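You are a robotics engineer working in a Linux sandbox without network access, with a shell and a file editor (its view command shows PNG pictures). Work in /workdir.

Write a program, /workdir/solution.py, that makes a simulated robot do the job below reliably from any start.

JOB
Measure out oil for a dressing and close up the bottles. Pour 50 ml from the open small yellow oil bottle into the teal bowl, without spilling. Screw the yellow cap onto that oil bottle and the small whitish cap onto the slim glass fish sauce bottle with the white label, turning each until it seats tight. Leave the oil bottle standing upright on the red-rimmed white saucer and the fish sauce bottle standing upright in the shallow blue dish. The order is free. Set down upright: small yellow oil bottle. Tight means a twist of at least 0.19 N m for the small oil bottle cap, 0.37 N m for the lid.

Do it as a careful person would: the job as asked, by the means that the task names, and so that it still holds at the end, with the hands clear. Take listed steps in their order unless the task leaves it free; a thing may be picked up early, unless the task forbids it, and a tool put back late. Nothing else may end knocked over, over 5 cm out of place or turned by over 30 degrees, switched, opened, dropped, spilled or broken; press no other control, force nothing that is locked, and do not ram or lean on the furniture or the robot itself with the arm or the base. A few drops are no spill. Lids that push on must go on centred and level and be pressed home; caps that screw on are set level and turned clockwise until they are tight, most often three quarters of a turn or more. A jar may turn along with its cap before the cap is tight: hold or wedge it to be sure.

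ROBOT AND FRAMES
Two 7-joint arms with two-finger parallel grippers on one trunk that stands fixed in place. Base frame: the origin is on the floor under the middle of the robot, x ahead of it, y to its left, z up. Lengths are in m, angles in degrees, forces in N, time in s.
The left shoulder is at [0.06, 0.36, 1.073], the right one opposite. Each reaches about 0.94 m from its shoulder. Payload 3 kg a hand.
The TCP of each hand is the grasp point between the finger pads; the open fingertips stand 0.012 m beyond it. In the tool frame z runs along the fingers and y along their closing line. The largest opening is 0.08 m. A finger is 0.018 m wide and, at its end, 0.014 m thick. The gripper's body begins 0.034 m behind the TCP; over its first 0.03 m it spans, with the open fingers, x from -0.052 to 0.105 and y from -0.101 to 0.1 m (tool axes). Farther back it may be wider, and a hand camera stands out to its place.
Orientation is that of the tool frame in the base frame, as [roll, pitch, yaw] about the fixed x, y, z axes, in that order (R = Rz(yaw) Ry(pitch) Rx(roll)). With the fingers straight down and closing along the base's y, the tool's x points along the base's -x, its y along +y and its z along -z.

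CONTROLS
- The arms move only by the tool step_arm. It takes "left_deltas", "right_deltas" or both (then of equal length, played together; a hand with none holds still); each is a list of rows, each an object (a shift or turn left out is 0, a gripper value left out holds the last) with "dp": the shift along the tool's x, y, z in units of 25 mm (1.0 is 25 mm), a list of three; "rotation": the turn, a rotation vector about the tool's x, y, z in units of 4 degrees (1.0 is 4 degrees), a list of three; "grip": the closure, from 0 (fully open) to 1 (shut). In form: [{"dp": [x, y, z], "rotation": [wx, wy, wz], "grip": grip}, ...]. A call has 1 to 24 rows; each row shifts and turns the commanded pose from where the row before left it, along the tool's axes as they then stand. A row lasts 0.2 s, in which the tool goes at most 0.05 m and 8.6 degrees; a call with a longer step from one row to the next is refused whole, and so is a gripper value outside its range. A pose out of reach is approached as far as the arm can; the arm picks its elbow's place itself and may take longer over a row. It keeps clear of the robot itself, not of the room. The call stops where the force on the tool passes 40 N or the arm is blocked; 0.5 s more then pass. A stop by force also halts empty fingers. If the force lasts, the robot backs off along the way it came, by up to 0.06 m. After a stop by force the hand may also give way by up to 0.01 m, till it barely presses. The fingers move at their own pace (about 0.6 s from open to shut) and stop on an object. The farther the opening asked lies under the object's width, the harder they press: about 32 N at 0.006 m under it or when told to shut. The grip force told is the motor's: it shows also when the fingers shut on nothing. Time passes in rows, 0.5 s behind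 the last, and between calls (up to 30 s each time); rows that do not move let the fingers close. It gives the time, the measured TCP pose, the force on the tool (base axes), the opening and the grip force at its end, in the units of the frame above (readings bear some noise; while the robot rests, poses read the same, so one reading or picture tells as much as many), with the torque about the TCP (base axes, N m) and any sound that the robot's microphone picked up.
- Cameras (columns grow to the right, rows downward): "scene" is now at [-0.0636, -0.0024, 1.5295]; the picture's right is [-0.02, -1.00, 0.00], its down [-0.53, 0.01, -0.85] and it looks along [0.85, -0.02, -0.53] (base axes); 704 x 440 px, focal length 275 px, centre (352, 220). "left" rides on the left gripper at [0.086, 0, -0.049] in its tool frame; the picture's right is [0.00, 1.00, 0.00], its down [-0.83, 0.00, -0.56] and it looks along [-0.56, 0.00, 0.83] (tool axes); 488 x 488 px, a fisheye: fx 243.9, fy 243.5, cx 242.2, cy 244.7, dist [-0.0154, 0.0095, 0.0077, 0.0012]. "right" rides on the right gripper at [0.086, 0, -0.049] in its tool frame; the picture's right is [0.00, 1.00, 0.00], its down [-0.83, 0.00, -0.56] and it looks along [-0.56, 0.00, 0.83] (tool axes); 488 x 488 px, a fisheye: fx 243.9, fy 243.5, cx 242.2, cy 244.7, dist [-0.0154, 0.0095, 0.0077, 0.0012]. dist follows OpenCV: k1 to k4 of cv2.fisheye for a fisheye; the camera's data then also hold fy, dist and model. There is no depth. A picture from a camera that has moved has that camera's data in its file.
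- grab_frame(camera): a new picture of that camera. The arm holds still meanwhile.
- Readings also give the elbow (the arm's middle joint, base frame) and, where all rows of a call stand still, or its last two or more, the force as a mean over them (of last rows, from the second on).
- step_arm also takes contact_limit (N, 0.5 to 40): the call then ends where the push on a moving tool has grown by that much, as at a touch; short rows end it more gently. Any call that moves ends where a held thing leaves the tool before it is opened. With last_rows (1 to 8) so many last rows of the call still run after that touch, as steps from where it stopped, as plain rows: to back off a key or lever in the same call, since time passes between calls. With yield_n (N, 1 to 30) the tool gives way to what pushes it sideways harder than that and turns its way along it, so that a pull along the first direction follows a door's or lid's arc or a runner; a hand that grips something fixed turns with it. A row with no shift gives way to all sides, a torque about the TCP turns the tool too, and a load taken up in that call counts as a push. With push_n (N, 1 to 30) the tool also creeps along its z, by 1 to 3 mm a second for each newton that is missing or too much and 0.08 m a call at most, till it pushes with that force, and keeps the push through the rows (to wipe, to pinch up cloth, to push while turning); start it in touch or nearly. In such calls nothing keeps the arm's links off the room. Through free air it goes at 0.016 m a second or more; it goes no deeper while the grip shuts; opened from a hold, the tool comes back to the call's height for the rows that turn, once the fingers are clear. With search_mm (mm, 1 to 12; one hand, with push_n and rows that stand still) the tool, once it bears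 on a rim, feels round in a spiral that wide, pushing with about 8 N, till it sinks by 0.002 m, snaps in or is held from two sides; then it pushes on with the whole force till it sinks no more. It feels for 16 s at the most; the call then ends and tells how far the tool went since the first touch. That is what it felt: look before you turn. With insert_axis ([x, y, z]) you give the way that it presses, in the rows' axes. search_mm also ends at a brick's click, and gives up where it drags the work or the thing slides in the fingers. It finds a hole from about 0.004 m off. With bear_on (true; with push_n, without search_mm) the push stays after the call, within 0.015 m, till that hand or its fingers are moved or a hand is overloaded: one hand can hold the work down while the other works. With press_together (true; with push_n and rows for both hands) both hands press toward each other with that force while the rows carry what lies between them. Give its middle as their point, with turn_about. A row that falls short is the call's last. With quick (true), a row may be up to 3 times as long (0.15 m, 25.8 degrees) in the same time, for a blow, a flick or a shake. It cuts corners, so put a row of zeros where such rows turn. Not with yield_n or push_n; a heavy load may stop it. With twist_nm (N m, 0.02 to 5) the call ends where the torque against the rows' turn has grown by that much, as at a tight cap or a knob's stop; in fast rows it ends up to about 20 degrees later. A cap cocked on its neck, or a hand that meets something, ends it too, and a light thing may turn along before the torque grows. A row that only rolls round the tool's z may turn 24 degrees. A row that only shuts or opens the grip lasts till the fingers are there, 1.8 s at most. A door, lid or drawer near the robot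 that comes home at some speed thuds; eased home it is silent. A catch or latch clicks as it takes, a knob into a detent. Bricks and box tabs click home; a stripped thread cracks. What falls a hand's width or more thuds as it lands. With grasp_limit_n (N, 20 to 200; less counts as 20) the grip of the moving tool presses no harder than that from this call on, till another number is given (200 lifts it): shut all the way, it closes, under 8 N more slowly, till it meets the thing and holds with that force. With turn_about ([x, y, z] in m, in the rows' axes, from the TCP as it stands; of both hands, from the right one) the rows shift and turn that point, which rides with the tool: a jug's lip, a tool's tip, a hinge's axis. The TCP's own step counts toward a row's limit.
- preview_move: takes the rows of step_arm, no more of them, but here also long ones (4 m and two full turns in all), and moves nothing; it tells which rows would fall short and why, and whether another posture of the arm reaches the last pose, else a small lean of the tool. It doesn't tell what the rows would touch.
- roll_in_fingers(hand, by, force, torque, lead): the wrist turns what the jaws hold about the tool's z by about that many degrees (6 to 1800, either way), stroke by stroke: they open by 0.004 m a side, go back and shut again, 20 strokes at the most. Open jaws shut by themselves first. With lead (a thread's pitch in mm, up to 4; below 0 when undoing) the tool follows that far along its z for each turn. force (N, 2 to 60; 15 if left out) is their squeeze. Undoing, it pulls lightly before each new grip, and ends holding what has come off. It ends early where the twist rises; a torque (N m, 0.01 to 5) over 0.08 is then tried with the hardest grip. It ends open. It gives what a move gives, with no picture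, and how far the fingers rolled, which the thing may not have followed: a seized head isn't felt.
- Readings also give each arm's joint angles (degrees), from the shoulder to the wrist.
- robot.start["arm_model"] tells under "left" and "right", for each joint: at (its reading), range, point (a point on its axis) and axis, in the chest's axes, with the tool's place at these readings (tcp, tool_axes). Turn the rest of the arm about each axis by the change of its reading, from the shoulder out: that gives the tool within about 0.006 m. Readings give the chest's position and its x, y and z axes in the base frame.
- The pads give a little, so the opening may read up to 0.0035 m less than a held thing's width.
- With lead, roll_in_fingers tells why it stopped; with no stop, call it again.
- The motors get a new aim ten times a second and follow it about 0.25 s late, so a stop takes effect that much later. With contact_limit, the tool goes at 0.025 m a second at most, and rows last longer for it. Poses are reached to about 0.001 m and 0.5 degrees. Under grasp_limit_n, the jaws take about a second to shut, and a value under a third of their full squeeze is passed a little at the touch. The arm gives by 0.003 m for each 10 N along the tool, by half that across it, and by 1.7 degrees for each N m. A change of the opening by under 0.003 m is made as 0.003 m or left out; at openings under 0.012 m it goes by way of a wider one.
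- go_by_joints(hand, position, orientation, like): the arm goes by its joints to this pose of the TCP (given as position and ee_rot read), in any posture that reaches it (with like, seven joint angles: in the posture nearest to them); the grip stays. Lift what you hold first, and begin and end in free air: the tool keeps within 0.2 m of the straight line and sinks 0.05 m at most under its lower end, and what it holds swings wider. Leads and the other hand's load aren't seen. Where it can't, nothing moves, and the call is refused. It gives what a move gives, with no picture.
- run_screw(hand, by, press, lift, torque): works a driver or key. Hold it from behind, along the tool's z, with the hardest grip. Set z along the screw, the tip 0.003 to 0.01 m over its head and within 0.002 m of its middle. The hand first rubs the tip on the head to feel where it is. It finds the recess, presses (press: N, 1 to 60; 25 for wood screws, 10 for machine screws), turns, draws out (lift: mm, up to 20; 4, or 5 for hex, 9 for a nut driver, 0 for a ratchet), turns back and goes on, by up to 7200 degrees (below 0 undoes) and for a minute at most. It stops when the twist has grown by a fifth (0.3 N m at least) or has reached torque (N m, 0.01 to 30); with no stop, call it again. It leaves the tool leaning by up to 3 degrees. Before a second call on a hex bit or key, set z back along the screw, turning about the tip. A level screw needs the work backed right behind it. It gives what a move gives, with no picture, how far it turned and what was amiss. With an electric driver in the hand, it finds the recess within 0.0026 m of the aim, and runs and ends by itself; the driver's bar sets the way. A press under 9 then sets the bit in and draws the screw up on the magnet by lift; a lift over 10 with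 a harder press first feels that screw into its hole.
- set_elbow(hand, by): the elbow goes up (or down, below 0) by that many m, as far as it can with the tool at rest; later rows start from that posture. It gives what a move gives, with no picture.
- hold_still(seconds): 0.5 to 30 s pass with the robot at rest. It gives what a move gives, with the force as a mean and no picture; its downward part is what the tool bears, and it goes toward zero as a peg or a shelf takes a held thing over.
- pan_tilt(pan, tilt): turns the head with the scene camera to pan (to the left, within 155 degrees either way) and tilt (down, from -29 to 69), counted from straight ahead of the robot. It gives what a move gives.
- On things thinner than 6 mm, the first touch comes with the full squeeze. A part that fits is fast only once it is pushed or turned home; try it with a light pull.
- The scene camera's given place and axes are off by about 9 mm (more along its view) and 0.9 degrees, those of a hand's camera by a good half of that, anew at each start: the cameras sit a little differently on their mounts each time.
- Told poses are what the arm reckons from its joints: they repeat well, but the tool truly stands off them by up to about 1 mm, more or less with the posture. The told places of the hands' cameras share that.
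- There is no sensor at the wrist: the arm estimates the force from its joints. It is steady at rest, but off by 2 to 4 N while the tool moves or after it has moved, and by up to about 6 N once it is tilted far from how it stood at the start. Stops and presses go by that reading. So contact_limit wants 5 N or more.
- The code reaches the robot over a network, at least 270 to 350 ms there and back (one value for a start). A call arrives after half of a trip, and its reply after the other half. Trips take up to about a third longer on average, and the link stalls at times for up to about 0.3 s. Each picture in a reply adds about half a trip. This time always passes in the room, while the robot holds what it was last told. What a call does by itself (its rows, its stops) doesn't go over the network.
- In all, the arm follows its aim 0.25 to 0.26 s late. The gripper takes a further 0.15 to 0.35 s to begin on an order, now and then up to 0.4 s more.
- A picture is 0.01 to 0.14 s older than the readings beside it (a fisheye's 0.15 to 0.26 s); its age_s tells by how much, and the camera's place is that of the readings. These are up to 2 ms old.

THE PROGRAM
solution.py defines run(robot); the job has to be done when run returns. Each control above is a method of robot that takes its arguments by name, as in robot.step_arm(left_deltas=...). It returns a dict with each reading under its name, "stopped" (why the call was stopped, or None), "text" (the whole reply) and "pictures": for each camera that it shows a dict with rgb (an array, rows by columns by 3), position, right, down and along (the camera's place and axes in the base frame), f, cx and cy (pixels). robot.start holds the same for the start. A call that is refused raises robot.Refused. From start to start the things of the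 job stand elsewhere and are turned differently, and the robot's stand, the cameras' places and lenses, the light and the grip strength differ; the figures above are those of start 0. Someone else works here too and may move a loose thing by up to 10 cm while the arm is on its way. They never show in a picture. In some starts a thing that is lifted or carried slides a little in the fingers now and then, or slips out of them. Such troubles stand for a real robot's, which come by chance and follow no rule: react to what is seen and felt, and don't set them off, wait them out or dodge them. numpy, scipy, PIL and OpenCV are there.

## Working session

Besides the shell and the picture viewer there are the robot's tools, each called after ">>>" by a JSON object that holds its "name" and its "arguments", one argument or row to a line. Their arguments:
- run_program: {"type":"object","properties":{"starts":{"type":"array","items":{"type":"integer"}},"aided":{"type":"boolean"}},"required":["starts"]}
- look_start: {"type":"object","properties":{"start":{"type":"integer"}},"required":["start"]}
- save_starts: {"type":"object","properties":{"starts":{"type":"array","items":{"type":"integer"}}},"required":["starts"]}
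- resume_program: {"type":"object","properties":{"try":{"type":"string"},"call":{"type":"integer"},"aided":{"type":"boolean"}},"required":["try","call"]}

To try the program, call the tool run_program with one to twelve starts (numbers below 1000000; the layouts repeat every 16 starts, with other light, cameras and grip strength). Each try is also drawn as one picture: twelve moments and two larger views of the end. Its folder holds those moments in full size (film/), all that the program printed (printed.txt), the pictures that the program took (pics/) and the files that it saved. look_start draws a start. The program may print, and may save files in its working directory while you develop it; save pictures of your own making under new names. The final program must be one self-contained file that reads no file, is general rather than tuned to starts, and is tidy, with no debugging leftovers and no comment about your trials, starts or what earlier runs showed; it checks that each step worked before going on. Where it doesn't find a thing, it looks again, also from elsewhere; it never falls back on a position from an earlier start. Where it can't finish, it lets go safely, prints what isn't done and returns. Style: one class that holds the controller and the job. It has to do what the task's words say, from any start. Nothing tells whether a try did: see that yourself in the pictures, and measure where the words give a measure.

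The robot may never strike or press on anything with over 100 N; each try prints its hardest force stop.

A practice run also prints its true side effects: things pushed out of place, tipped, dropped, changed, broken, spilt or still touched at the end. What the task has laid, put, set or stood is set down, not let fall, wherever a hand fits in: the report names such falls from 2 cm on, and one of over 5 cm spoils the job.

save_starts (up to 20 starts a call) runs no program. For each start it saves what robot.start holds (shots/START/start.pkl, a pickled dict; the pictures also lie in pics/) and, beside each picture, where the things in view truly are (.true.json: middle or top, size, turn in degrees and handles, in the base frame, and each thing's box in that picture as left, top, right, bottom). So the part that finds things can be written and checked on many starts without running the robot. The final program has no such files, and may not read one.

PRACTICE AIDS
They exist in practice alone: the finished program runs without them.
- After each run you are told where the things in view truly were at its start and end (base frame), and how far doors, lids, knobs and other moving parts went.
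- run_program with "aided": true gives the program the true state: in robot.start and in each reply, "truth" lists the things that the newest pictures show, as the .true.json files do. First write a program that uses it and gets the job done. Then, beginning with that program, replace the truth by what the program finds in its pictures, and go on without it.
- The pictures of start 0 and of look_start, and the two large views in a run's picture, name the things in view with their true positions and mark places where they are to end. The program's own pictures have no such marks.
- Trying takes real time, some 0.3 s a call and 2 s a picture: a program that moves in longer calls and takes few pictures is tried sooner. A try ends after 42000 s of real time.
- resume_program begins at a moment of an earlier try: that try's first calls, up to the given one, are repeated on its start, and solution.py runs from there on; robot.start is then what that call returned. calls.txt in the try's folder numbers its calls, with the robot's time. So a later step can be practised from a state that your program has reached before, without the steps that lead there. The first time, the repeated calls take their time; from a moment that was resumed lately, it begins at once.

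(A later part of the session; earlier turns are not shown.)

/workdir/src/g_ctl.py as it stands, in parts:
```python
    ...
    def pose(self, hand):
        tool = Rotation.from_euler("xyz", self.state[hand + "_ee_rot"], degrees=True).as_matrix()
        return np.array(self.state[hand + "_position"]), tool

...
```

>>> {"name": "run_program", "arguments": {
  "starts": [1,17,33,49,6,22,38,7,23,39,55,71],
  "aided": true
}}

```text
start 1: the program ran to its end; ended at 155 s after 61 calls; force stops 0; side effects: none; picture: runs/010_start1/film.png
truly, at the start (base frame, m): fish sauce bottle middle [0.623, -0.043, 1.004], turned 110.0 degrees; shallow dish middle [0.687, -0.32, 0.935], turned 140.0 degrees; small oil bottle middle [0.835, 0.169, 1.043], turned 11.0 degrees; cheese bowl middle [0.844, -0.04, 0.948], turned -95.0 degrees; saucer middle [0.843, 0.361, 0.927], turned -127.0 degrees
truly, at the end (base frame, m): fish sauce bottle middle [0.603, -0.05, 1.004], turned 104.0 degrees; shallow dish middle [0.687, -0.32, 0.935], turned 140.0 degrees; small oil bottle middle [0.835, 0.169, 1.043], turned 11.0 degrees; cheese bowl middle [0.844, -0.04, 0.948], turned -95.0 degrees; saucer middle [0.843, 0.361, 0.927], turned -127.0 degrees; lid middle [0.603, -0.05, 1.083], turned 130.0 degrees; small oil bottle cap middle [0.733, 0.166, 0.927], turned -95.0 degrees; annatto tub middle [1.055, -0.151, 1.163], turned -95.0 degrees; tall plastic tub middle [1.053, 0.046, 1.056], turned -95.0 degrees; tall tub lid middle [1.053, 0.046, 1.196], turned -95.0 degrees; annatto tub lid middle [1.055, -0.151, 1.191], turned -95.0 degrees
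truly, parts that move: back left burner knob turns from 0 (shut) to 180 (open) degrees: 0 at the start, 0 to 0 on the way, 0 at the end
wall 842 1.091 1.0913 ['226', '44!', '5!']

start 17: the program crashed; ended at 153 s after 45 calls; force stops 1, the hardest at 54 N; side effects: none; picture: runs/010_start17/film.png
truly, at the start (base frame, m): fish sauce bottle middle [0.623, -0.043, 1.004], turned 110.0 degrees; shallow dish middle [0.687, -0.32, 0.935], turned 140.0 degrees; small oil bottle middle [0.835, 0.169, 1.043], turned 11.0 degrees; cheese bowl middle [0.844, -0.04, 0.948], turned -95.0 degrees; saucer middle [0.843, 0.361, 0.927], turned -127.0 degrees; small oil bottle cap middle [0.733, 0.166, 0.927], turned -95.0 degrees
truly, at the end (base frame, m): fish sauce bottle middle [0.639, -0.031, 1.004], turned 111.0 degrees; shallow dish middle [0.687, -0.32, 0.935], turned 140.0 degrees; small oil bottle middle [0.835, 0.169, 1.043], turned 11.0 degrees; cheese bowl middle [0.844, -0.04, 0.948], turned -95.0 degrees; saucer middle [0.843, 0.361, 0.927], turned -127.0 degrees; lid middle [0.639, -0.031, 1.083], turned 139.0 degrees; small oil bottle cap middle [0.733, 0.166, 0.927], turned -95.0 degrees; tall tub lid middle [1.053, 0.046, 1.196], turned -95.0 degrees; annatto tub middle [1.055, -0.151, 1.163], turned -95.0 degrees
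truly, parts that move: igniter button slides from 0 (shut) to 4 (open) mm: -0 at the start, -0 to -0 on the way, -0 at the end; back left burner knob turns from 0 (shut) to 180 (open) degrees: 0 at the start, 0 to 0 on the way, 0 at the end
Traceback (most recent call last):
  File "solution.py", line 48, in run
    if held: j.open(H); j.move(H,way_h); j.swing(H,j.rests[H])
                        ~~~~~~^^^^^^^^^
  File "/tmp/all_src.py", line 807, in move
    raise RuntimeError(f"the {hand} hand didn't get where it should: {stopped or 'out of reach'}")
RuntimeError: the left hand didn't get where it should: stopped in row 11 (left hand): the force on the tool passed its limit at 54 N (the readings are from after the stop) (hand on the other arm); the commanded pose is now the measured one

start 33: the program crashed; ended at 100 s after 42 calls; force stops 0; side effects: none; picture: runs/010_start33/film.png
truly, at the start (base frame, m): fish sauce bottle middle [0.623, -0.043, 1.004], turned 110.0 degrees; shallow dish middle [0.687, -0.32, 0.935], turned 140.0 degrees; small oil bottle middle [0.835, 0.169, 1.043], turned 11.0 degrees; cheese bowl middle [0.844, -0.04, 0.948], turned -95.0 degrees; saucer middle [0.843, 0.361, 0.927], turned -127.0 degrees
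truly, at the end (base frame, m): fish sauce bottle middle [0.635, -0.05, 1.004], turned -179.0 degrees; shallow dish middle [0.687, -0.32, 0.935], turned 140.0 degrees; small oil bottle middle [0.835, 0.169, 1.043], turned 11.0 degrees; cheese bowl middle [0.844, -0.04, 0.948], turned -95.0 degrees; saucer middle [0.843, 0.361, 0.927], turned -127.0 degrees; lid middle [0.635, -0.05, 1.083], turned -149.0 degrees; small oil bottle cap middle [0.733, 0.166, 0.927], turned -95.0 degrees; tall plastic tub middle [1.053, 0.046, 1.056], turned -95.0 degrees; annatto tub middle [1.055, -0.151, 1.163], turned -95.0 degrees
truly, parts that move: igniter button slides from 0 (shut) to 4 (open) mm: -0 at the start, -0 to -0 on the way, -0 at the end; back left burner knob turns from 0 (shut) to 180 (open) degrees: 0 at the start, 0 to 0 on the way, 0 at the end
Traceback (most recent call last):
  File "solution.py", line 47, in run
    j.open(C,D+0.012); j.move(C,[(j.pose(C)[0]+0.03*UP,j.pose(C)[1])]); pic(C)
                       ~~~~~~^^^^^^^^^^^^^^^^^^^^^^^^^^^^^^^^^^^^^^^^^
  File "/tmp/all_src.py", line 807, in move
    raise RuntimeError(f"the {hand} hand didn't get where it should: {stopped or 'out of reach'}")
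RuntimeError: the right hand didn't get where it should: out of reach

start 49: the program crashed; ended at 177 s after 60 calls; force stops 1, the hardest at 55 N; side effects: none; picture: runs/010_start49/film.png
truly, at the start (base frame, m): fish sauce bottle middle [0.623, -0.043, 1.004], turned 110.0 degrees; shallow dish middle [0.687, -0.32, 0.935], turned 140.0 degrees; small oil bottle middle [0.835, 0.169, 1.043], turned 11.0 degrees; cheese bowl middle [0.844, -0.04, 0.948], turned -95.0 degrees; saucer middle [0.843, 0.361, 0.927], turned -127.0 degrees; small oil bottle cap middle [0.733, 0.166, 0.927], turned -95.0 degrees
truly, at the end (base frame, m): fish sauce bottle middle [0.624, -0.041, 1.004], turned 109.0 degrees; shallow dish middle [0.687, -0.32, 0.935], turned 140.0 degrees; small oil bottle middle [0.835, 0.169, 1.043], turned 11.0 degrees; cheese bowl middle [0.844, -0.04, 0.948], turned -95.0 degrees; saucer middle [0.843, 0.361, 0.927], turned -127.0 degrees; lid middle [0.624, -0.041, 1.083], turned 128.0 degrees; small oil bottle cap middle [0.733, 0.166, 0.927], turned -95.0 degrees; tall tub lid middle [1.053, 0.046, 1.196], turned -95.0 degrees; annatto tub middle [1.055, -0.151, 1.163], turned -95.0 degrees; annatto tub lid middle [1.055, -0.151, 1.191], turned -95.0 degrees; tall plastic tub middle [1.053, 0.046, 1.056], turned -95.0 degrees
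truly, parts that move: igniter button slides from 0 (shut) to 4 (open) mm: -0 at the start, -0 to -0 on the way, -0 at the end; back left burner knob turns from 0 (shut) to 180 (open) degrees: 0 at the start, 0 to 0 on the way, 0 at the end
Traceback (most recent call last):
  File "solution.py", line 48, in run
    if held: j.open(H); j.move(H,way_h); j.swing(H,j.rests[H])
                        ~~~~~~^^^^^^^^^
  File "/tmp/all_src.py", line 807, in move
    raise RuntimeError(f"the {hand} hand didn't get where it should: {stopped or 'out of reach'}")
RuntimeError: the left hand didn't get where it should: stopped in row 11 (left hand): the force on the tool passed its limit at 55 N (the readings are from after the stop) (hand on the other arm); the commanded pose is now the measured one

start 6: the program crashed; ended at 141 s after 61 calls; force stops 0; side effects: none; picture: runs/010_start6/film.png
truly, at the start (base frame, m): fish sauce bottle middle [0.632, 0.049, 1.004], turned -89.0 degrees; shallow dish middle [0.783, -0.232, 0.935], turned 146.0 degrees; small oil bottle middle [0.817, 0.132, 1.043], turned -73.0 degrees; cheese bowl middle [0.825, -0.045, 0.948], turned 86.0 degrees; saucer middle [0.797, 0.45, 0.927], turned 89.0 degrees; lid middle [0.639, -0.143, 0.929], turned -91.0 degrees
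truly, at the end (base frame, m): fish sauce bottle middle [0.63, 0.051, 1.004], turned -100.0 degrees; shallow dish middle [0.783, -0.232, 0.935], turned 146.0 degrees; small oil bottle middle [0.817, 0.132, 1.043], turned -73.0 degrees; cheese bowl middle [0.825, -0.045, 0.948], turned 86.0 degrees; saucer middle [0.797, 0.45, 0.927], turned 89.0 degrees; lid middle [0.63, 0.051, 1.083], turned -99.0 degrees; small oil bottle cap middle [0.687, 0.186, 0.927], turned -91.0 degrees; tall plastic tub middle [1.015, 0.088, 1.056], turned -91.0 degrees; tall tub lid middle [1.015, 0.088, 1.196], turned -91.0 degrees; annatto tub middle [1.03, -0.107, 1.163], turned -91.0 degrees; annatto tub lid middle [1.03, -0.107, 1.191], turned -91.0 degrees
truly, parts that move: igniter button slides from 0 (shut) to 4 (open) mm: -0 at the start, -0 to -0 on the way, -0 at the end; back left burner knob turns from 0 (shut) to 180 (open) degrees: 0 at the start, 0 to 0 on the way, 0 at the end
Traceback (most recent call last):
  File "solution.py", line 48, in run
    if held: j.open(H); j.move(H,way_h); j.swing(H,j.rests[H])
                        ~~~~~~^^^^^^^^^
  File "/tmp/all_src.py", line 807, in move
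    raise RuntimeError(f"the {hand} hand didn't get where it should: {stopped or 'out of reach'}")
RuntimeError: the left hand didn't get where it should: out of reach

start 22: the program crashed; ended at 111 s after 43 calls; force stops 0; side effects: none; picture: runs/010_start22/film.png
truly, at the start (base frame, m): fish sauce bottle middle [0.632, 0.05, 1.004], turned -89.0 degrees; shallow dish middle [0.783, -0.232, 0.935], turned 146.0 degrees; small oil bottle middle [0.817, 0.132, 1.043], turned -73.0 degrees; cheese bowl middle [0.825, -0.045, 0.948], turned 86.0 degrees; saucer middle [0.797, 0.45, 0.927], turned 89.0 degrees; lid middle [0.639, -0.143, 0.929], turned -91.0 degrees
truly, at the end (base frame, m): fish sauce bottle middle [0.641, 0.044, 1.004], turned -179.0 degrees; shallow dish middle [0.783, -0.232, 0.935], turned 146.0 degrees; small oil bottle middle [0.817, 0.132, 1.043], turned -73.0 degrees; cheese bowl middle [0.825, -0.045, 0.948], turned 86.0 degrees; saucer middle [0.797, 0.45, 0.927], turned 89.0 degrees; lid middle [0.641, 0.044, 1.085], turned 70.0 degrees; small oil bottle cap middle [0.687, 0.186, 0.927], turned -91.0 degrees; tall plastic tub middle [1.015, 0.089, 1.056], turned -91.0 degrees; tall tub lid middle [1.015, 0.089, 1.196], turned -91.0 degrees; annatto tub middle [1.03, -0.107, 1.163], turned -91.0 degrees; annatto tub lid middle [1.03, -0.107, 1.191], turned -91.0 degrees
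truly, parts that move: igniter button slides from 0 (shut) to 4 (open) mm: -0 at the start, -0 to -0 on the way, -0 at the end; back left burner knob turns from 0 (shut) to 180 (open) degrees: 0 at the start, 0 to 0 on the way, 0 at the end
Traceback (most recent call last):
  File "solution.py", line 47, in run
    j.open(C,D+0.012); j.move(C,[(j.pose(C)[0]+0.03*UP,j.pose(C)[1])]); pic(C)
                       ~~~~~~^^^^^^^^^^^^^^^^^^^^^^^^^^^^^^^^^^^^^^^^^
  File "/tmp/all_src.py", line 807, in move
    raise RuntimeError(f"the {hand} hand didn't get where it should: {stopped or 'out of reach'}")
RuntimeError: the right hand didn't get where it should: out of reach

start 38: the program crashed; ended at 134 s after 46 calls; force stops 0; side effects: none; picture: runs/010_start38/film.png
truly, at the start (base frame, m): fish sauce bottle middle [0.632, 0.05, 1.004], turned -89.0 degrees; shallow dish middle [0.783, -0.232, 0.935], turned 146.0 degrees; small oil bottle middle [0.817, 0.132, 1.043], turned -73.0 degrees; cheese bowl middle [0.825, -0.045, 0.948], turned 86.0 degrees; saucer middle [0.797, 0.45, 0.927], turned 89.0 degrees; small oil bottle cap middle [0.687, 0.186, 0.927], turned -91.0 degrees
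truly, at the end (base frame, m): fish sauce bottle middle [0.631, 0.052, 1.004], turned -97.0 degrees; shallow dish middle [0.783, -0.232, 0.935], turned 146.0 degrees; small oil bottle middle [0.817, 0.132, 1.043], turned -73.0 degrees; cheese bowl middle [0.825, -0.045, 0.948], turned 86.0 degrees; saucer middle [0.797, 0.45, 0.927], turned 89.0 degrees; lid middle [0.631, 0.052, 1.083], turned -89.0 degrees; small oil bottle cap middle [0.687, 0.186, 0.927], turned -91.0 degrees; tall tub lid middle [1.015, 0.089, 1.196], turned -91.0 degrees; tall plastic tub middle [1.015, 0.089, 1.056], turned -91.0 degrees; annatto tub middle [1.03, -0.107, 1.163], turned -91.0 degrees; annatto tub lid middle [1.03, -0.107, 1.191], turned -91.0 degrees
truly, parts that move: igniter button slides from 0 (shut) to 4 (open) mm: -0 at the start, -0 to -0 on the way, -0 at the end; back left burner knob turns from 0 (shut) to 180 (open) degrees: 0 at the start, 0 to 0 on the way, 0 at the end
Traceback (most recent call last):
  File "solution.py", line 48, in run
    if held: j.open(H); j.move(H,way_h); j.swing(H,j.rests[H])
                        ~~~~~~^^^^^^^^^
  File "/tmp/all_src.py", line 807, in move
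    raise RuntimeError(f"the {hand} hand didn't get where it should: {stopped or 'out of reach'}")
RuntimeError: the left hand didn't get where it should: out of reach

start 7: the program crashed; ended at 139 s after 60 calls; force stops 1, the hardest at 54 N; side effects: none; picture: runs/010_start7/film.png
truly, at the start (base frame, m): fish sauce bottle middle [0.657, -0.108, 1.004], turned -85.0 degrees; shallow dish middle [0.797, -0.151, 0.935], turned 32.0 degrees; small oil bottle middle [0.603, 0.102, 1.043], turned -62.0 degrees; cheese bowl middle [0.749, 0.055, 0.948], turned -80.0 degrees; saucer middle [0.74, 0.592, 0.927], turned -158.0 degrees; small oil bottle cap middle [0.644, 0.27, 0.927], turned -88.0 degrees; lid middle [0.618, -0.061, 0.929], turned -88.0 degrees
truly, at the end (base frame, m): fish sauce bottle middle [0.657, -0.108, 1.004], turned -85.0 degrees; shallow dish middle [0.797, -0.151, 0.935], turned 32.0 degrees; small oil bottle middle [0.604, 0.102, 1.043], turned -65.0 degrees; cheese bowl middle [0.749, 0.055, 0.948], turned -80.0 degrees; saucer middle [0.74, 0.592, 0.927], turned -158.0 degrees; small oil bottle cap middle [0.604, 0.102, 1.162], turned -163.0 degrees; lid middle [0.618, -0.061, 0.929], turned -88.0 degrees; tall tub lid middle [0.978, 0.194, 1.196], turned -88.0 degrees; annatto tub lid middle [1.006, 0.0, 1.191], turned -88.0 degrees; annatto tub middle [1.006, 0.0, 1.163], turned -88.0 degrees; tall plastic tub middle [0.978, 0.194, 1.056], turned -88.0 degrees
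Traceback (most recent call last):
  File "solution.py", line 48, in run
    if held: j.open(H); j.move(H,way_h); j.swing(H,j.rests[H])
                        ~~~~~~^^^^^^^^^
  File "/tmp/all_src.py", line 807, in move
    raise RuntimeError(f"the {hand} hand didn't get where it should: {stopped or 'out of reach'}")
RuntimeError: the right hand didn't get where it should: stopped in row 12 (left hand): the force on the tool passed its limit at 54 N (the readings are from after the stop) (hand on the other arm); the commanded pose is now the measured one

start 23: the program crashed; ended at 114 s after 45 calls; force stops 1, the hardest at 47 N; side effects: none; picture: runs/010_start23/film.png
truly, at the start (base frame, m): fish sauce bottle middle [0.657, -0.108, 1.004], turned -85.0 degrees; shallow dish middle [0.797, -0.151, 0.935], turned 32.0 degrees; small oil bottle middle [0.603, 0.101, 1.043], turned -62.0 degrees; cheese bowl middle [0.749, 0.055, 0.948], turned -80.0 degrees; saucer middle [0.74, 0.592, 0.927], turned -158.0 degrees; lid middle [0.618, -0.061, 0.929], turned -88.0 degrees; small oil bottle cap middle [0.644, 0.27, 0.927], turned -88.0 degrees
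truly, at the end (base frame, m): fish sauce bottle middle [0.657, -0.108, 1.004], turned -85.0 degrees; shallow dish middle [0.797, -0.151, 0.935], turned 32.0 degrees; small oil bottle middle [0.602, 0.101, 1.043], turned -62.0 degrees; cheese bowl middle [0.749, 0.055, 0.948], turned -80.0 degrees; saucer middle [0.74, 0.592, 0.927], turned -158.0 degrees; small oil bottle cap middle [0.602, 0.101, 1.162], turned -159.0 degrees; lid middle [0.618, -0.061, 0.929], turned -88.0 degrees; tall tub lid middle [0.978, 0.194, 1.196], turned -88.0 degrees; annatto tub lid middle [1.006, 0.0, 1.191], turned -88.0 degrees; annatto tub middle [1.006, 0.0, 1.163], turned -88.0 degrees; tall plastic tub middle [0.978, 0.194, 1.056], turned -88.0 degrees
Traceback (most recent call last):
  File "solution.py", line 48, in run
    if held: j.open(H); j.move(H,way_h); j.swing(H,j.rests[H])
                        ~~~~~~^^^^^^^^^
  File "/tmp/all_src.py", line 807, in move
    raise RuntimeError(f"the {hand} hand didn't get where it should: {stopped or 'out of reach'}")
RuntimeError: the right hand didn't get where it should: stopped in row 12 (right hand): the force on the tool passed its limit at 47 N (the readings are from after the stop) (hand on the other arm); the commanded pose is now the measured one

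start 39: the program ran to its end; ended at 97 s after 43 calls; force stops 0; side effects: none; picture: runs/010_start39/film.png
truly, at the start (base frame, m): fish sauce bottle middle [0.657, -0.108, 1.004], turned -85.0 degrees; shallow dish middle [0.797, -0.151, 0.935], turned 32.0 degrees; small oil bottle middle [0.603, 0.102, 1.043], turned -62.0 degrees; cheese bowl middle [0.749, 0.055, 0.948], turned -80.0 degrees; saucer middle [0.74, 0.592, 0.927], turned -158.0 degrees; small oil bottle cap middle [0.644, 0.27, 0.927], turned -88.0 degrees; tall tub lid middle [0.978, 0.194, 1.196], turned -88.0 degrees; small blue glass middle [0.983, 0.31, 1.514], turned -88.0 degrees; lid middle [0.618, -0.061, 0.929], turned -88.0 degrees; mug middle [0.961, 0.187, 1.541], turned 82.0 degrees
truly, at the end (base frame, m): fish sauce bottle middle [0.657, -0.108, 1.004], turned -85.0 degrees; shallow dish middle [0.797, -0.151, 0.935], turned 32.0 degrees; small oil bottle middle [0.613, 0.098, 1.043], turned 75.0 degrees; cheese bowl middle [0.749, 0.055, 0.948], turned -80.0 degrees; saucer middle [0.74, 0.592, 0.927], turned -158.0 degrees; small oil bottle cap middle [0.613, 0.098, 1.162], turned -23.0 degrees; lid middle [0.618, -0.061, 0.929], turned -88.0 degrees; tall tub lid middle [0.978, 0.194, 1.196], turned -88.0 degrees; tall plastic tub middle [0.978, 0.194, 1.056], turned -88.0 degrees; annatto tub lid middle [1.006, 0.0, 1.191], turned -88.0 degrees; annatto tub middle [1.006, 0.0, 1.163], turned -88.0 degrees; storage box lid middle [1.01, -0.095, 1.134], turned -88.0 degrees
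wall 427 1.171 1.1707 ['230', '71!', '187!']

start 55: the program crashed; ended at 129 s after 60 calls; force stops 2, the hardest at 48 N; side effects: none; picture: runs/010_start55/film.png
truly, at the start (base frame, m): fish sauce bottle middle [0.657, -0.108, 1.004], turned -85.0 degrees; shallow dish middle [0.797, -0.151, 0.935], turned 32.0 degrees; small oil bottle middle [0.603, 0.102, 1.043], turned -62.0 degrees; cheese bowl middle [0.749, 0.055, 0.948], turned -80.0 degrees; saucer middle [0.74, 0.592, 0.927], turned -158.0 degrees
truly, at the end (base frame, m): fish sauce bottle middle [0.657, -0.108, 1.004], turned -85.0 degrees; shallow dish middle [0.797, -0.151, 0.935], turned 32.0 degrees; small oil bottle middle [0.602, 0.1, 1.043], turned -63.0 degrees; cheese bowl middle [0.749, 0.055, 0.948], turned -80.0 degrees; saucer middle [0.74, 0.592, 0.927], turned -158.0 degrees; small oil bottle cap middle [0.602, 0.1, 1.162], turned -22.0 degrees; lid middle [0.618, -0.061, 0.929], turned -88.0 degrees; tall tub lid middle [0.978, 0.194, 1.196], turned -88.0 degrees; annatto tub lid middle [1.006, 0.0, 1.191], turned -88.0 degrees; annatto tub middle [1.006, 0.0, 1.163], turned -88.0 degrees; tall plastic tub middle [0.978, 0.194, 1.056], turned -88.0 degrees
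Traceback (most recent call last):
  File "solution.py", line 48, in run
    if held: j.open(H); j.move(H,way_h); j.swing(H,j.rests[H])
                        ~~~~~~^^^^^^^^^
  File "/tmp/all_src.py", line 807, in move
    raise RuntimeError(f"the {hand} hand didn't get where it should: {stopped or 'out of reach'}")
RuntimeError: the right hand didn't get where it should: stopped in row 12 (left hand): the force on the tool passed its limit at 48 N (the readings are from after the stop) (hand on the other arm); the commanded pose is now the measured one

start 71: the program ran to its end; ended at 143 s after 61 calls; force stops 0; side effects: none; picture: runs/010_start71/film.png
truly, at the start (base frame, m): fish sauce bottle middle [0.657, -0.108, 1.004], turned -85.0 degrees; shallow dish middle [0.797, -0.151, 0.935], turned 32.0 degrees; small oil bottle middle [0.603, 0.102, 1.043], turned -62.0 degrees; cheese bowl middle [0.749, 0.055, 0.948], turned -80.0 degrees; saucer middle [0.74, 0.592, 0.927], turned -158.0 degrees; small oil bottle cap middle [0.644, 0.27, 0.927], turned -88.0 degrees; lid middle [0.618, -0.061, 0.929], turned -88.0 degrees
truly, at the end (base frame, m): fish sauce bottle middle [0.657, -0.108, 1.004], turned -85.0 degrees; shallow dish middle [0.797, -0.151, 0.935], turned 32.0 degrees; small oil bottle middle [0.603, 0.101, 1.043], turned -63.0 degrees; cheese bowl middle [0.749, 0.055, 0.948], turned -80.0 degrees; saucer middle [0.74, 0.592, 0.927], turned -158.0 degrees; small oil bottle cap middle [0.603, 0.101, 1.162], turned -161.0 degrees; lid middle [0.618, -0.061, 0.929], turned -88.0 degrees; tall tub lid middle [0.978, 0.194, 1.196], turned -88.0 degrees; annatto tub lid middle [1.006, 0.0, 1.191], turned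 -88.0 degrees; tall plastic tub middle [0.978, 0.194, 1.056], turned -88.0 degrees; annatto tub middle [1.006, 0.0, 1.163], turned -88.0 degrees
wall 713 1.1719 1.1722 ['230', '63!', '17!']
```

```bash
cd /workdir/runs; cat > ../dev/lg.sh <<'EOF'
#!/bin/bash
# lg.sh run from-pattern [lines]
sed -n "/$2/,\$p" /workdir/runs/$1/log.txt | grep -v ' pic ' | sed -E "s/q \[[^]]*, (-?[0-9]+)\]/q7 \1/; s/step_ //; s/stopped in row/row/; s/\((left|right) hand\)//; s/; the commanded pose.*//; s/[][',{}]//g; s/ w[0-9]+//; s/the force on the tool changed by as much as was asked/touch/; s/ +/ /g" | cut -c1-${4:-230} | head -${3:-40}
EOF
chmod +x ../dev/lg.sh; grep -m1 "'name'" 010_start1/log.txt | cut -c1-300; ../dev/lg.sh 010_start1 contact_limit 34
```

```text
{'name': 'fish sauce bottle', 'centre': [0.623, -0.043, 1.004], 'size': [0.042, 0.042, 0.168], 'yaw': 110.0, 'tilt': 0, 'foot_top_z': [0.92, 1.088]}
32 r t53.8 0.6224 -0.043 1.091 F 0.9 -1.9 3.7 Tz -0.02 g 0.0264 41.7 q7 -166 contact_limit: 6 row 8 : touch
 TRUTH (0.623 -0.043 1.004 None)
34 r t71.7 0.6267 -0.0422 1.0913 F -6.1 2.1 11.4 Tz -0.14 g 0.0264 41.7 q7 -166 push_n: 8 search_mm: 5 the right tool went since the first touch: 0.0039 0.0008 0.0002
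 TRUTH (0.623 -0.043 1.004 None)
36 hold_ l t73.5 0.6238 -0.039 0.986 F 5.0 1.2 2.5 Tz 0.26 g 0.0413 40.7 q7 31 seconds: 0.5 
36 hold_ r t73.5 0.6266 -0.042 1.0913 F -5.9 2.1 11.3 Tz -0.15 g 0.0264 41.7 q7 -166 seconds: 0.5 
37 r t79.1 0.6262 -0.0428 1.0887 F -7.0 -0.3 9.7 Tz -0.04 g 0.0264 41.8 q7 60 push_n: 8 twist_nm: 0.55 
38 hold_ l t80.5 0.6239 -0.0393 0.986 F 5.6 -1.6 2.8 Tz 0.23 g 0.0413 40.9 q7 31 seconds: 0.5 
38 hold_ r t80.5 0.6263 -0.0428 1.0887 F -7.0 -0.2 9.6 Tz -0.03 g 0.0264 41.9 q7 60 seconds: 0.5 
 TRUTH (0.623 -0.043 1.004 None)
40 r t83.2 0.6254 -0.0428 1.0889 F -0.9 -1.6 3.3 Tz -0.08 g 0.0376 0.1 q7 60 
41 r t86.5 0.6282 -0.044 1.0862 F 1.1 -0.2 1.8 Tz 0.03 g 0.0376 0.1 q7 -161 
42 r t88.1 0.6277 -0.0434 1.0863 F -0.5 1.8 1.6 Tz -0.06 g 0.0274 42.3 q7 -161 grasp_limit_n: 200 
43 r t90.2 0.6284 -0.0459 1.0858 F 1.1 -1.2 2.2 Tz -0.5 g 0.0271 42.1 q7 -116 push_n: 8 twist_nm: 0.55 row 6 : the torque grew by the amount asked
44 hold_ l t91.5 0.6218 -0.0395 0.9857 F -2.9 -0.9 1.3 Tz 0.82 g 0.0413 40.6 q7 30 seconds: 0.5 
44 hold_ r t91.5 0.6284 -0.0456 1.0858 F 1.7 -2.0 1.5 Tz -0.5 g 0.0271 41.7 q7 -116 seconds: 0.5 
 TRUTH (0.623 -0.043 1.004 None)
46 r t93.5 0.6283 -0.045 1.0859 F 0.5 -1.0 -0.3 Tz -0.15 g 0.0383 0.1 q7 -117 
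47 r t96.7 0.6284 -0.0446 1.0861 F 0.4 -1.4 3.7 Tz -0.01 g 0.0383 0.2 q7 -160 
48 r t98.9 0.6278 -0.0432 1.0861 F -1.8 0.7 1.7 Tz -0.03 g 0.0274 42.0 q7 -160 grasp_limit_n: 200 
49 r t100.1 0.6279 -0.0437 1.0861 F 0.9 -0.3 1.8 Tz -0.58 g 0.0274 41.9 q7 -156 push_n: 8 twist_nm: 0.55 row 2 : the torque grew by the amount asked
50 hold_ l t101.4 0.6212 -0.0408 0.986 F -4.1 -1.9 1.4 Tz 0.84 g 0.0413 41.2 q7 31 seconds: 0.5 
50 hold_ r t101.4 0.6276 -0.0439 1.0862 F 1.3 -0.8 1.5 Tz -0.57 g 0.0274 41.7 q7 -156 seconds: 0.5 
 TRUTH (0.623 -0.043 1.004 None)
52 roll_ r t127.1 0.6236 -0.0542 1.086 F 0.3 0.0 1.7 Tz -0.12 g 0.0429 0.1 q7 -64 by: 180 force: 20 torque: 0.55 lead: 3 the twist at the wrist rose to the torque asked for fingers rolled: 69.0 strokes: 4 stopped: the twist at the
 TRUTH (0.623 -0.043 1.004 None)
54 roll_ r t143.2 0.6241 -0.0542 1.0866 F -1.0 -0.6 2.5 Tz -0.04 g 0.0406 0.0 q7 -61 by: 180 force: 20 torque: 0.55 lead: 3 the twist at the wrist rose to the torque asked for fingers rolled: 42.0 strokes: 2 stopped: the twist at 
 TRUTH (0.623 -0.043 1.004 None)
56 r t144.7 0.6241 -0.0542 1.0865 F -1.0 -0.6 2.5 Tz -0.04 g 0.0406 0.0 q7 -61 
57 r t145.7 0.6239 -0.0544 1.1163 F 0.5 -0.8 1.0 Tz -0.09 g 0.0406 0.1 q7 -62 
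 TRUTH (0.623 -0.043 1.004 None)
59 l t147.6 0.6213 -0.0407 0.9858 F -2.0 2.1 0.6 Tz 0.37 g 0.0799 0.1 q7 32 
60 l t151.2 0.6009 0.044 1.3094 F -0.8 0.1 1.1 Tz 0.08 g 0.0799 0.1 q7 67 
61 go_by l t155.2 0.4596 0.3777 1.3396 F -1.8 -2.8 1.0 Tz 0.16 g 0.0799 0.0 q7 -57 
```

```bash
cd /workdir; wc -l src/*.py dev/*.py solution.py; cat src/a_geom.py src/b_fit.py
```

```text
  167 src/a_geom.py
   51 src/b_fit.py
  107 src/c_find.py
   71 src/d_oil.py
  107 src/e_arm.py
  253 src/f_job.py
   72 src/g_ctl.py
   24 dev/cam.py
   19 dev/common.py
   21 dev/devjob.py
   39 dev/kin.py
   45 dev/lib.py
   15 dev/mont.py
   50 dev/padfit.py
   20 dev/t1.py
   13 dev/t10.py
   11 dev/t11.py
   18 dev/t12.py
   13 dev/t13.py
    8 dev/t14.py
   33 dev/t15.py
   12 dev/t2.py
   21 dev/t3.py
   24 dev/t4.py
   18 dev/t5.py
   18 dev/t6.py
   29 dev/t7.py
    8 dev/t8.py
   30 dev/t9.py
   10 dev/vol.py
   49 solution.py
 1376 total
import warnings

import cv2
import numpy as np
from scipy.ndimage import map_coordinates
from scipy.optimize import least_squares, minimize
from scipy.spatial.distance import cdist
from scipy.spatial.transform import Rotation

UP = np.array([0.0, 0.0, 1.0])
HANDS = ("left", "right")
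OTHER = {"left": "right", "right": "left"}
COUNTER = 0.92                                   # height of the worktop
CAMERA_AT = np.array([0.086, 0.0, -0.049])       # hand camera, tool frame
CAMERA_AXES = np.array([[0.0, 1.0, 0.0], [-0.8269, 0.0, -0.5623], [-0.5623, 0.0, 0.8269]])

# Outlines of the things: heights and the radii at these heights.
SHAPES = {
    "oil": ([0, 0.005, 0.17, 0.22, 0.246], [0.031, 0.0355, 0.0355, 0.0137, 0.0137]),
    "sauce": ([0, 0.08, 0.115, 0.168], [0.021, 0.021, 0.011, 0.0115]),
    "oil cap": ([0, 0.015], [0.0177, 0.0177]),
    "sauce cap": ([0, 0.018], [0.014, 0.0138]),
    "bowl": ([0, 0.025, 0.056], [0.035, 0.053, 0.0635]),
    "saucer": ([0, 0.015], [0.04, 0.065]),
    "dish": ([0, 0.03], [0.045, 0.066]),
}
HEIGHT = {name: shape[0][-1] for name, shape in SHAPES.items()}
RADIUS = {name: max(shape[1]) for name, shape in SHAPES.items()}
TITLE = {name: name for name in SHAPES} | {"oil": "oil bottle", "sauce": "fish sauce bottle"}
CAP = {"oil": "oil cap", "sauce": "sauce cap"}
STAND = {"oil": "saucer", "sauce": "dish"}
CARRY_AT = {"oil": 0.1, "sauce": 0.13}           # heights at which the bottles are gripped
HOLD_AT = {"oil": 0.11, "sauce": 0.066}
LIFT = {"oil": 0.04, "sauce": 0.05}
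CAP_GRIP = 0.014                                 # height of the TCP over a gripped cap's rim
STAND_OFF = 0.09                                 # from a bottle's axis to the TCP before a side grip
FREE_DEPTH = 0.32                                # tubs and boxes stand farther back on the worktop
HOVER = COUNTER + 0.39                           # the hands change their posture at this height


# ---------------------------------------------------------------- geometry

def turn(vector):
    """Rotation matrix of a rotation vector in degrees."""
    return Rotation.from_rotvec(vector, degrees=True).as_matrix()


def turn_between(a, b):
    """Rotation vector in degrees that leads from axes a to axes b, in a's axes."""
    return Rotation.from_matrix(a.T @ b).as_rotvec(degrees=True)


def towards(heading):
    """Level unit vector of a heading in degrees."""
    return np.array([np.cos(np.radians(heading)), np.sin(np.radians(heading)), 0.0])


def heading_of(vector):
    return float(np.degrees(np.arctan2(vector[1], vector[0])))


def unit(vector):
    return vector / np.linalg.norm(vector, axis=-1, keepdims=True)


def gap(a, b):
    """Level distance between two places."""
    return float(np.hypot(a[0] - b[0], a[1] - b[1]))


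def at_height(place, z):
    return np.array([place[0], place[1], z])


def side_axes(heading):
    """Tool axes with level fingers along the heading and the camera on top."""
    return np.column_stack([UP, towards(heading - 90), towards(heading)])


def side_pose(foot, heading, height, back=0.003):
    """Pose of level fingers that point at a bottle and stop short of its axis."""
    return foot + height * UP - back * towards(heading), side_axes(heading)


def down_axes(heading, lean=0.0):
    """Tool axes with the fingers down, leaning forward, and the camera facing the heading."""
    axes = np.column_stack([-towards(heading), towards(heading + 90), -UP])
    return axes @ turn([0.0, -lean, 0.0])


def between(a, b, count):
    """So many evenly spaced poses after pose a, up to pose b."""
    shares = np.arange(1, count + 1)[:, None] / count
    return list(zip(a[0] + shares * (b[0] - a[0]), a[1] @ turn(shares * turn_between(a[1], b[1]))))


def spaced(poses, count):
    """A path through the poses with each leg cut into so many pieces."""
    return poses[:1] + [pose for a, b in zip(poses, poses[1:]) for pose in between(a, b, count)]


# ---------------------------------------------------------------- pictures

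def project(pic, points):
    """Pixels (column, row) of points in a picture."""
    v = (np.asarray(points) - pic["position"]) @ pic["axes"].T
    x, y, z = v[..., 0], v[..., 1], v[..., 2]
    if "dist" in pic:
        r = np.hypot(x, y) + 1e-12
        angle = np.arctan2(r, z)
        k, a2 = pic["dist"], angle * angle
        scale = angle * (1 + a2 * (k[0] + a2 * (k[1] + a2 * (k[2] + a2 * k[3])))) / r
    else:
        scale = 1 / np.maximum(z, 1e-3)
    return np.stack([pic["cx"] + pic["f"] * x * scale, pic["cy"] + pic.get("fy", pic["f"]) * y * scale], -1)


def sample(layer, pixels):
    """Values of a one-channel image at pixels; 0 outside."""
    return map_coordinates(layer, [pixels[..., 1], pixels[..., 0]], order=1)


def in_tool_frame(raw, offset=np.zeros(3)):
    """A hand camera's picture with its place given in the tool frame."""
    return dict(raw, position=CAMERA_AT + offset, axes=CAMERA_AXES)


def camera_offset(raw, opening):
    """How far a hand camera sits off its nominal place, from the edges of the black finger pads.

    Returns the offset in the tool frame and the contrast found along those edges.
    """
    pic = in_tool_frame(raw)
    light = cv2.GaussianBlur(np.log(raw["rgb"].mean(2) + 10), (0, 0), 0.8)
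    run = np.linspace(0.002, 0.015, 12)[:, None]
    corner = np.array([0.009, opening / 2 + 0.0092, -0.006])
    edges = np.vstack([corner + run * [0, 0.01, 1], corner + run * [-1, -0.045, 0]])
    outward = np.repeat([[0, 0.0008, 0], [0, 0.0006, -0.0006]], len(run), 0)
    edges, outward = (np.vstack([a, a * [1, -1, 1]]) for a in (edges, outward))

    def contrast(shifts):
        shifts = np.atleast_2d(shifts)[:, None]
        points = edges - shifts[..., :3] + np.cross(shifts[..., 3:] * 10 * CAMERA_AXES[2], edges)
        step = sample(light, project(pic, points + outward)) - sample(light, project(pic, points - outward))
        return step.mean(1)

    span = np.arange(-0.014, 0.0141, 0.001)
    grid = np.stack(np.meshgrid(span, span, span, [0.0]), -1).reshape(-1, 4)
    best = descend(lambda x: -contrast(x)[0], grid[contrast(grid).argmax()], 0.0006)
    return best[:3], float(contrast(best)[0])


def descend(cost, start, step):
    """Local minimum of a cost near start."""
    start = np.asarray(start, float)
    simplex = start + np.vstack([np.zeros(len(start)), np.diag(np.broadcast_to(step, start.shape))])
    options = dict(initial_simplex=simplex, xatol=2e-5, fatol=1e-4)
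    return minimize(cost, start, method="Nelder-Mead", options=options).x


def placed(raw, offset=None):
    """A picture with its axes as a matrix and its place corrected by a tool-frame offset."""
    axes = Rotation.from_matrix(np.array([raw["right"], raw["down"], raw["along"]])).as_matrix()
    position = np.array(raw["position"], float)
    if offset is not None:
        position += axes.T @ CAMERA_AXES @ offset
    return dict(raw, position=position, axes=axes)
def flanks(profile, foot, axis, eye, heights):
    """Points and outward normals on the two side outlines of a turned shape as seen from eye."""
    radius = np.interp(heights, *profile)
    slope = (np.interp(heights + 0.001, *profile) - np.interp(heights - 0.001, *profile)) / 0.002
    rise = (eye - foot) @ axis
    out = eye - foot - rise * axis
    far = np.linalg.norm(out)
    cos = np.clip((radius + slope * (rise - heights)) / far, -0.98, 0.98)[:, None]
    across = np.sqrt(1 - cos ** 2) * np.cross(axis, out / far)
    radial = np.vstack([cos * out / far + across, cos * out / far - across])
    heights, radius, slope = (np.tile(a, 2)[:, None] for a in (heights, radius, slope))
    return foot + heights * axis + radius * radial, unit(radial - slope * axis)


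def ring(centre, radius, angles):
    """Points and outward normals on a level circle, at angles in degrees."""
    radial = np.column_stack([np.cos(np.radians(angles)), np.sin(np.radians(angles)), 0 * angles])
    return centre + radius * radial, radial


def fit_outline(pic, layer, outline, start, reach, floor):
    """Fits outline(x) -> (points, normals) to the places where a layer drops off outward.

    Edges are sought within the given reaches in pixels, one after the other; a drop below floor
    is no edge. Returns x and the share of the outline that lies on an edge.
    """
    start = np.asarray(start, float)
    x, share = start, 0.0
    for pixels in reach:
        points, normals = outline(x)
        at = project(pic, points)
        way = unit(project(pic, points + 0.0003 * normals) - at)
        steps = np.arange(-pixels - 1.5, pixels + 1.6, 0.25)
        values = sample(layer, at[:, None] + steps[:, None] * way[:, None])
        drop = values[:, :-12] - values[:, 12:]
        steps = steps[6:-6]
        peak = np.argmax(drop * (1 - 0.3 * (steps / pixels) ** 2), 1)
        height = drop[np.arange(len(peak)), peak]
        weight = np.clip(drop - 0.6 * height[:, None], 1e-9, None) * (abs(steps - steps[peak, None]) <= 2)
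        edge = at + way * ((weight @ steps) / weight.sum(1))[:, None]
        seen = height > floor
        if seen.sum() < 2 * len(x) + 2:
            return x, 0.0

        def misfit(v):
            off = ((project(pic, outline(v)[0]) - edge) * way).sum(1)
            return np.r_[off[seen], (v - start) * 5]

        result = least_squares(misfit, x, loss="cauchy", f_scale=max(0.6, pixels / 5), x_scale=0.001)
        x, share = result.x, np.sum(abs(result.fun[:seen.sum()]) < 1.5) / len(seen)
    return x, share
```

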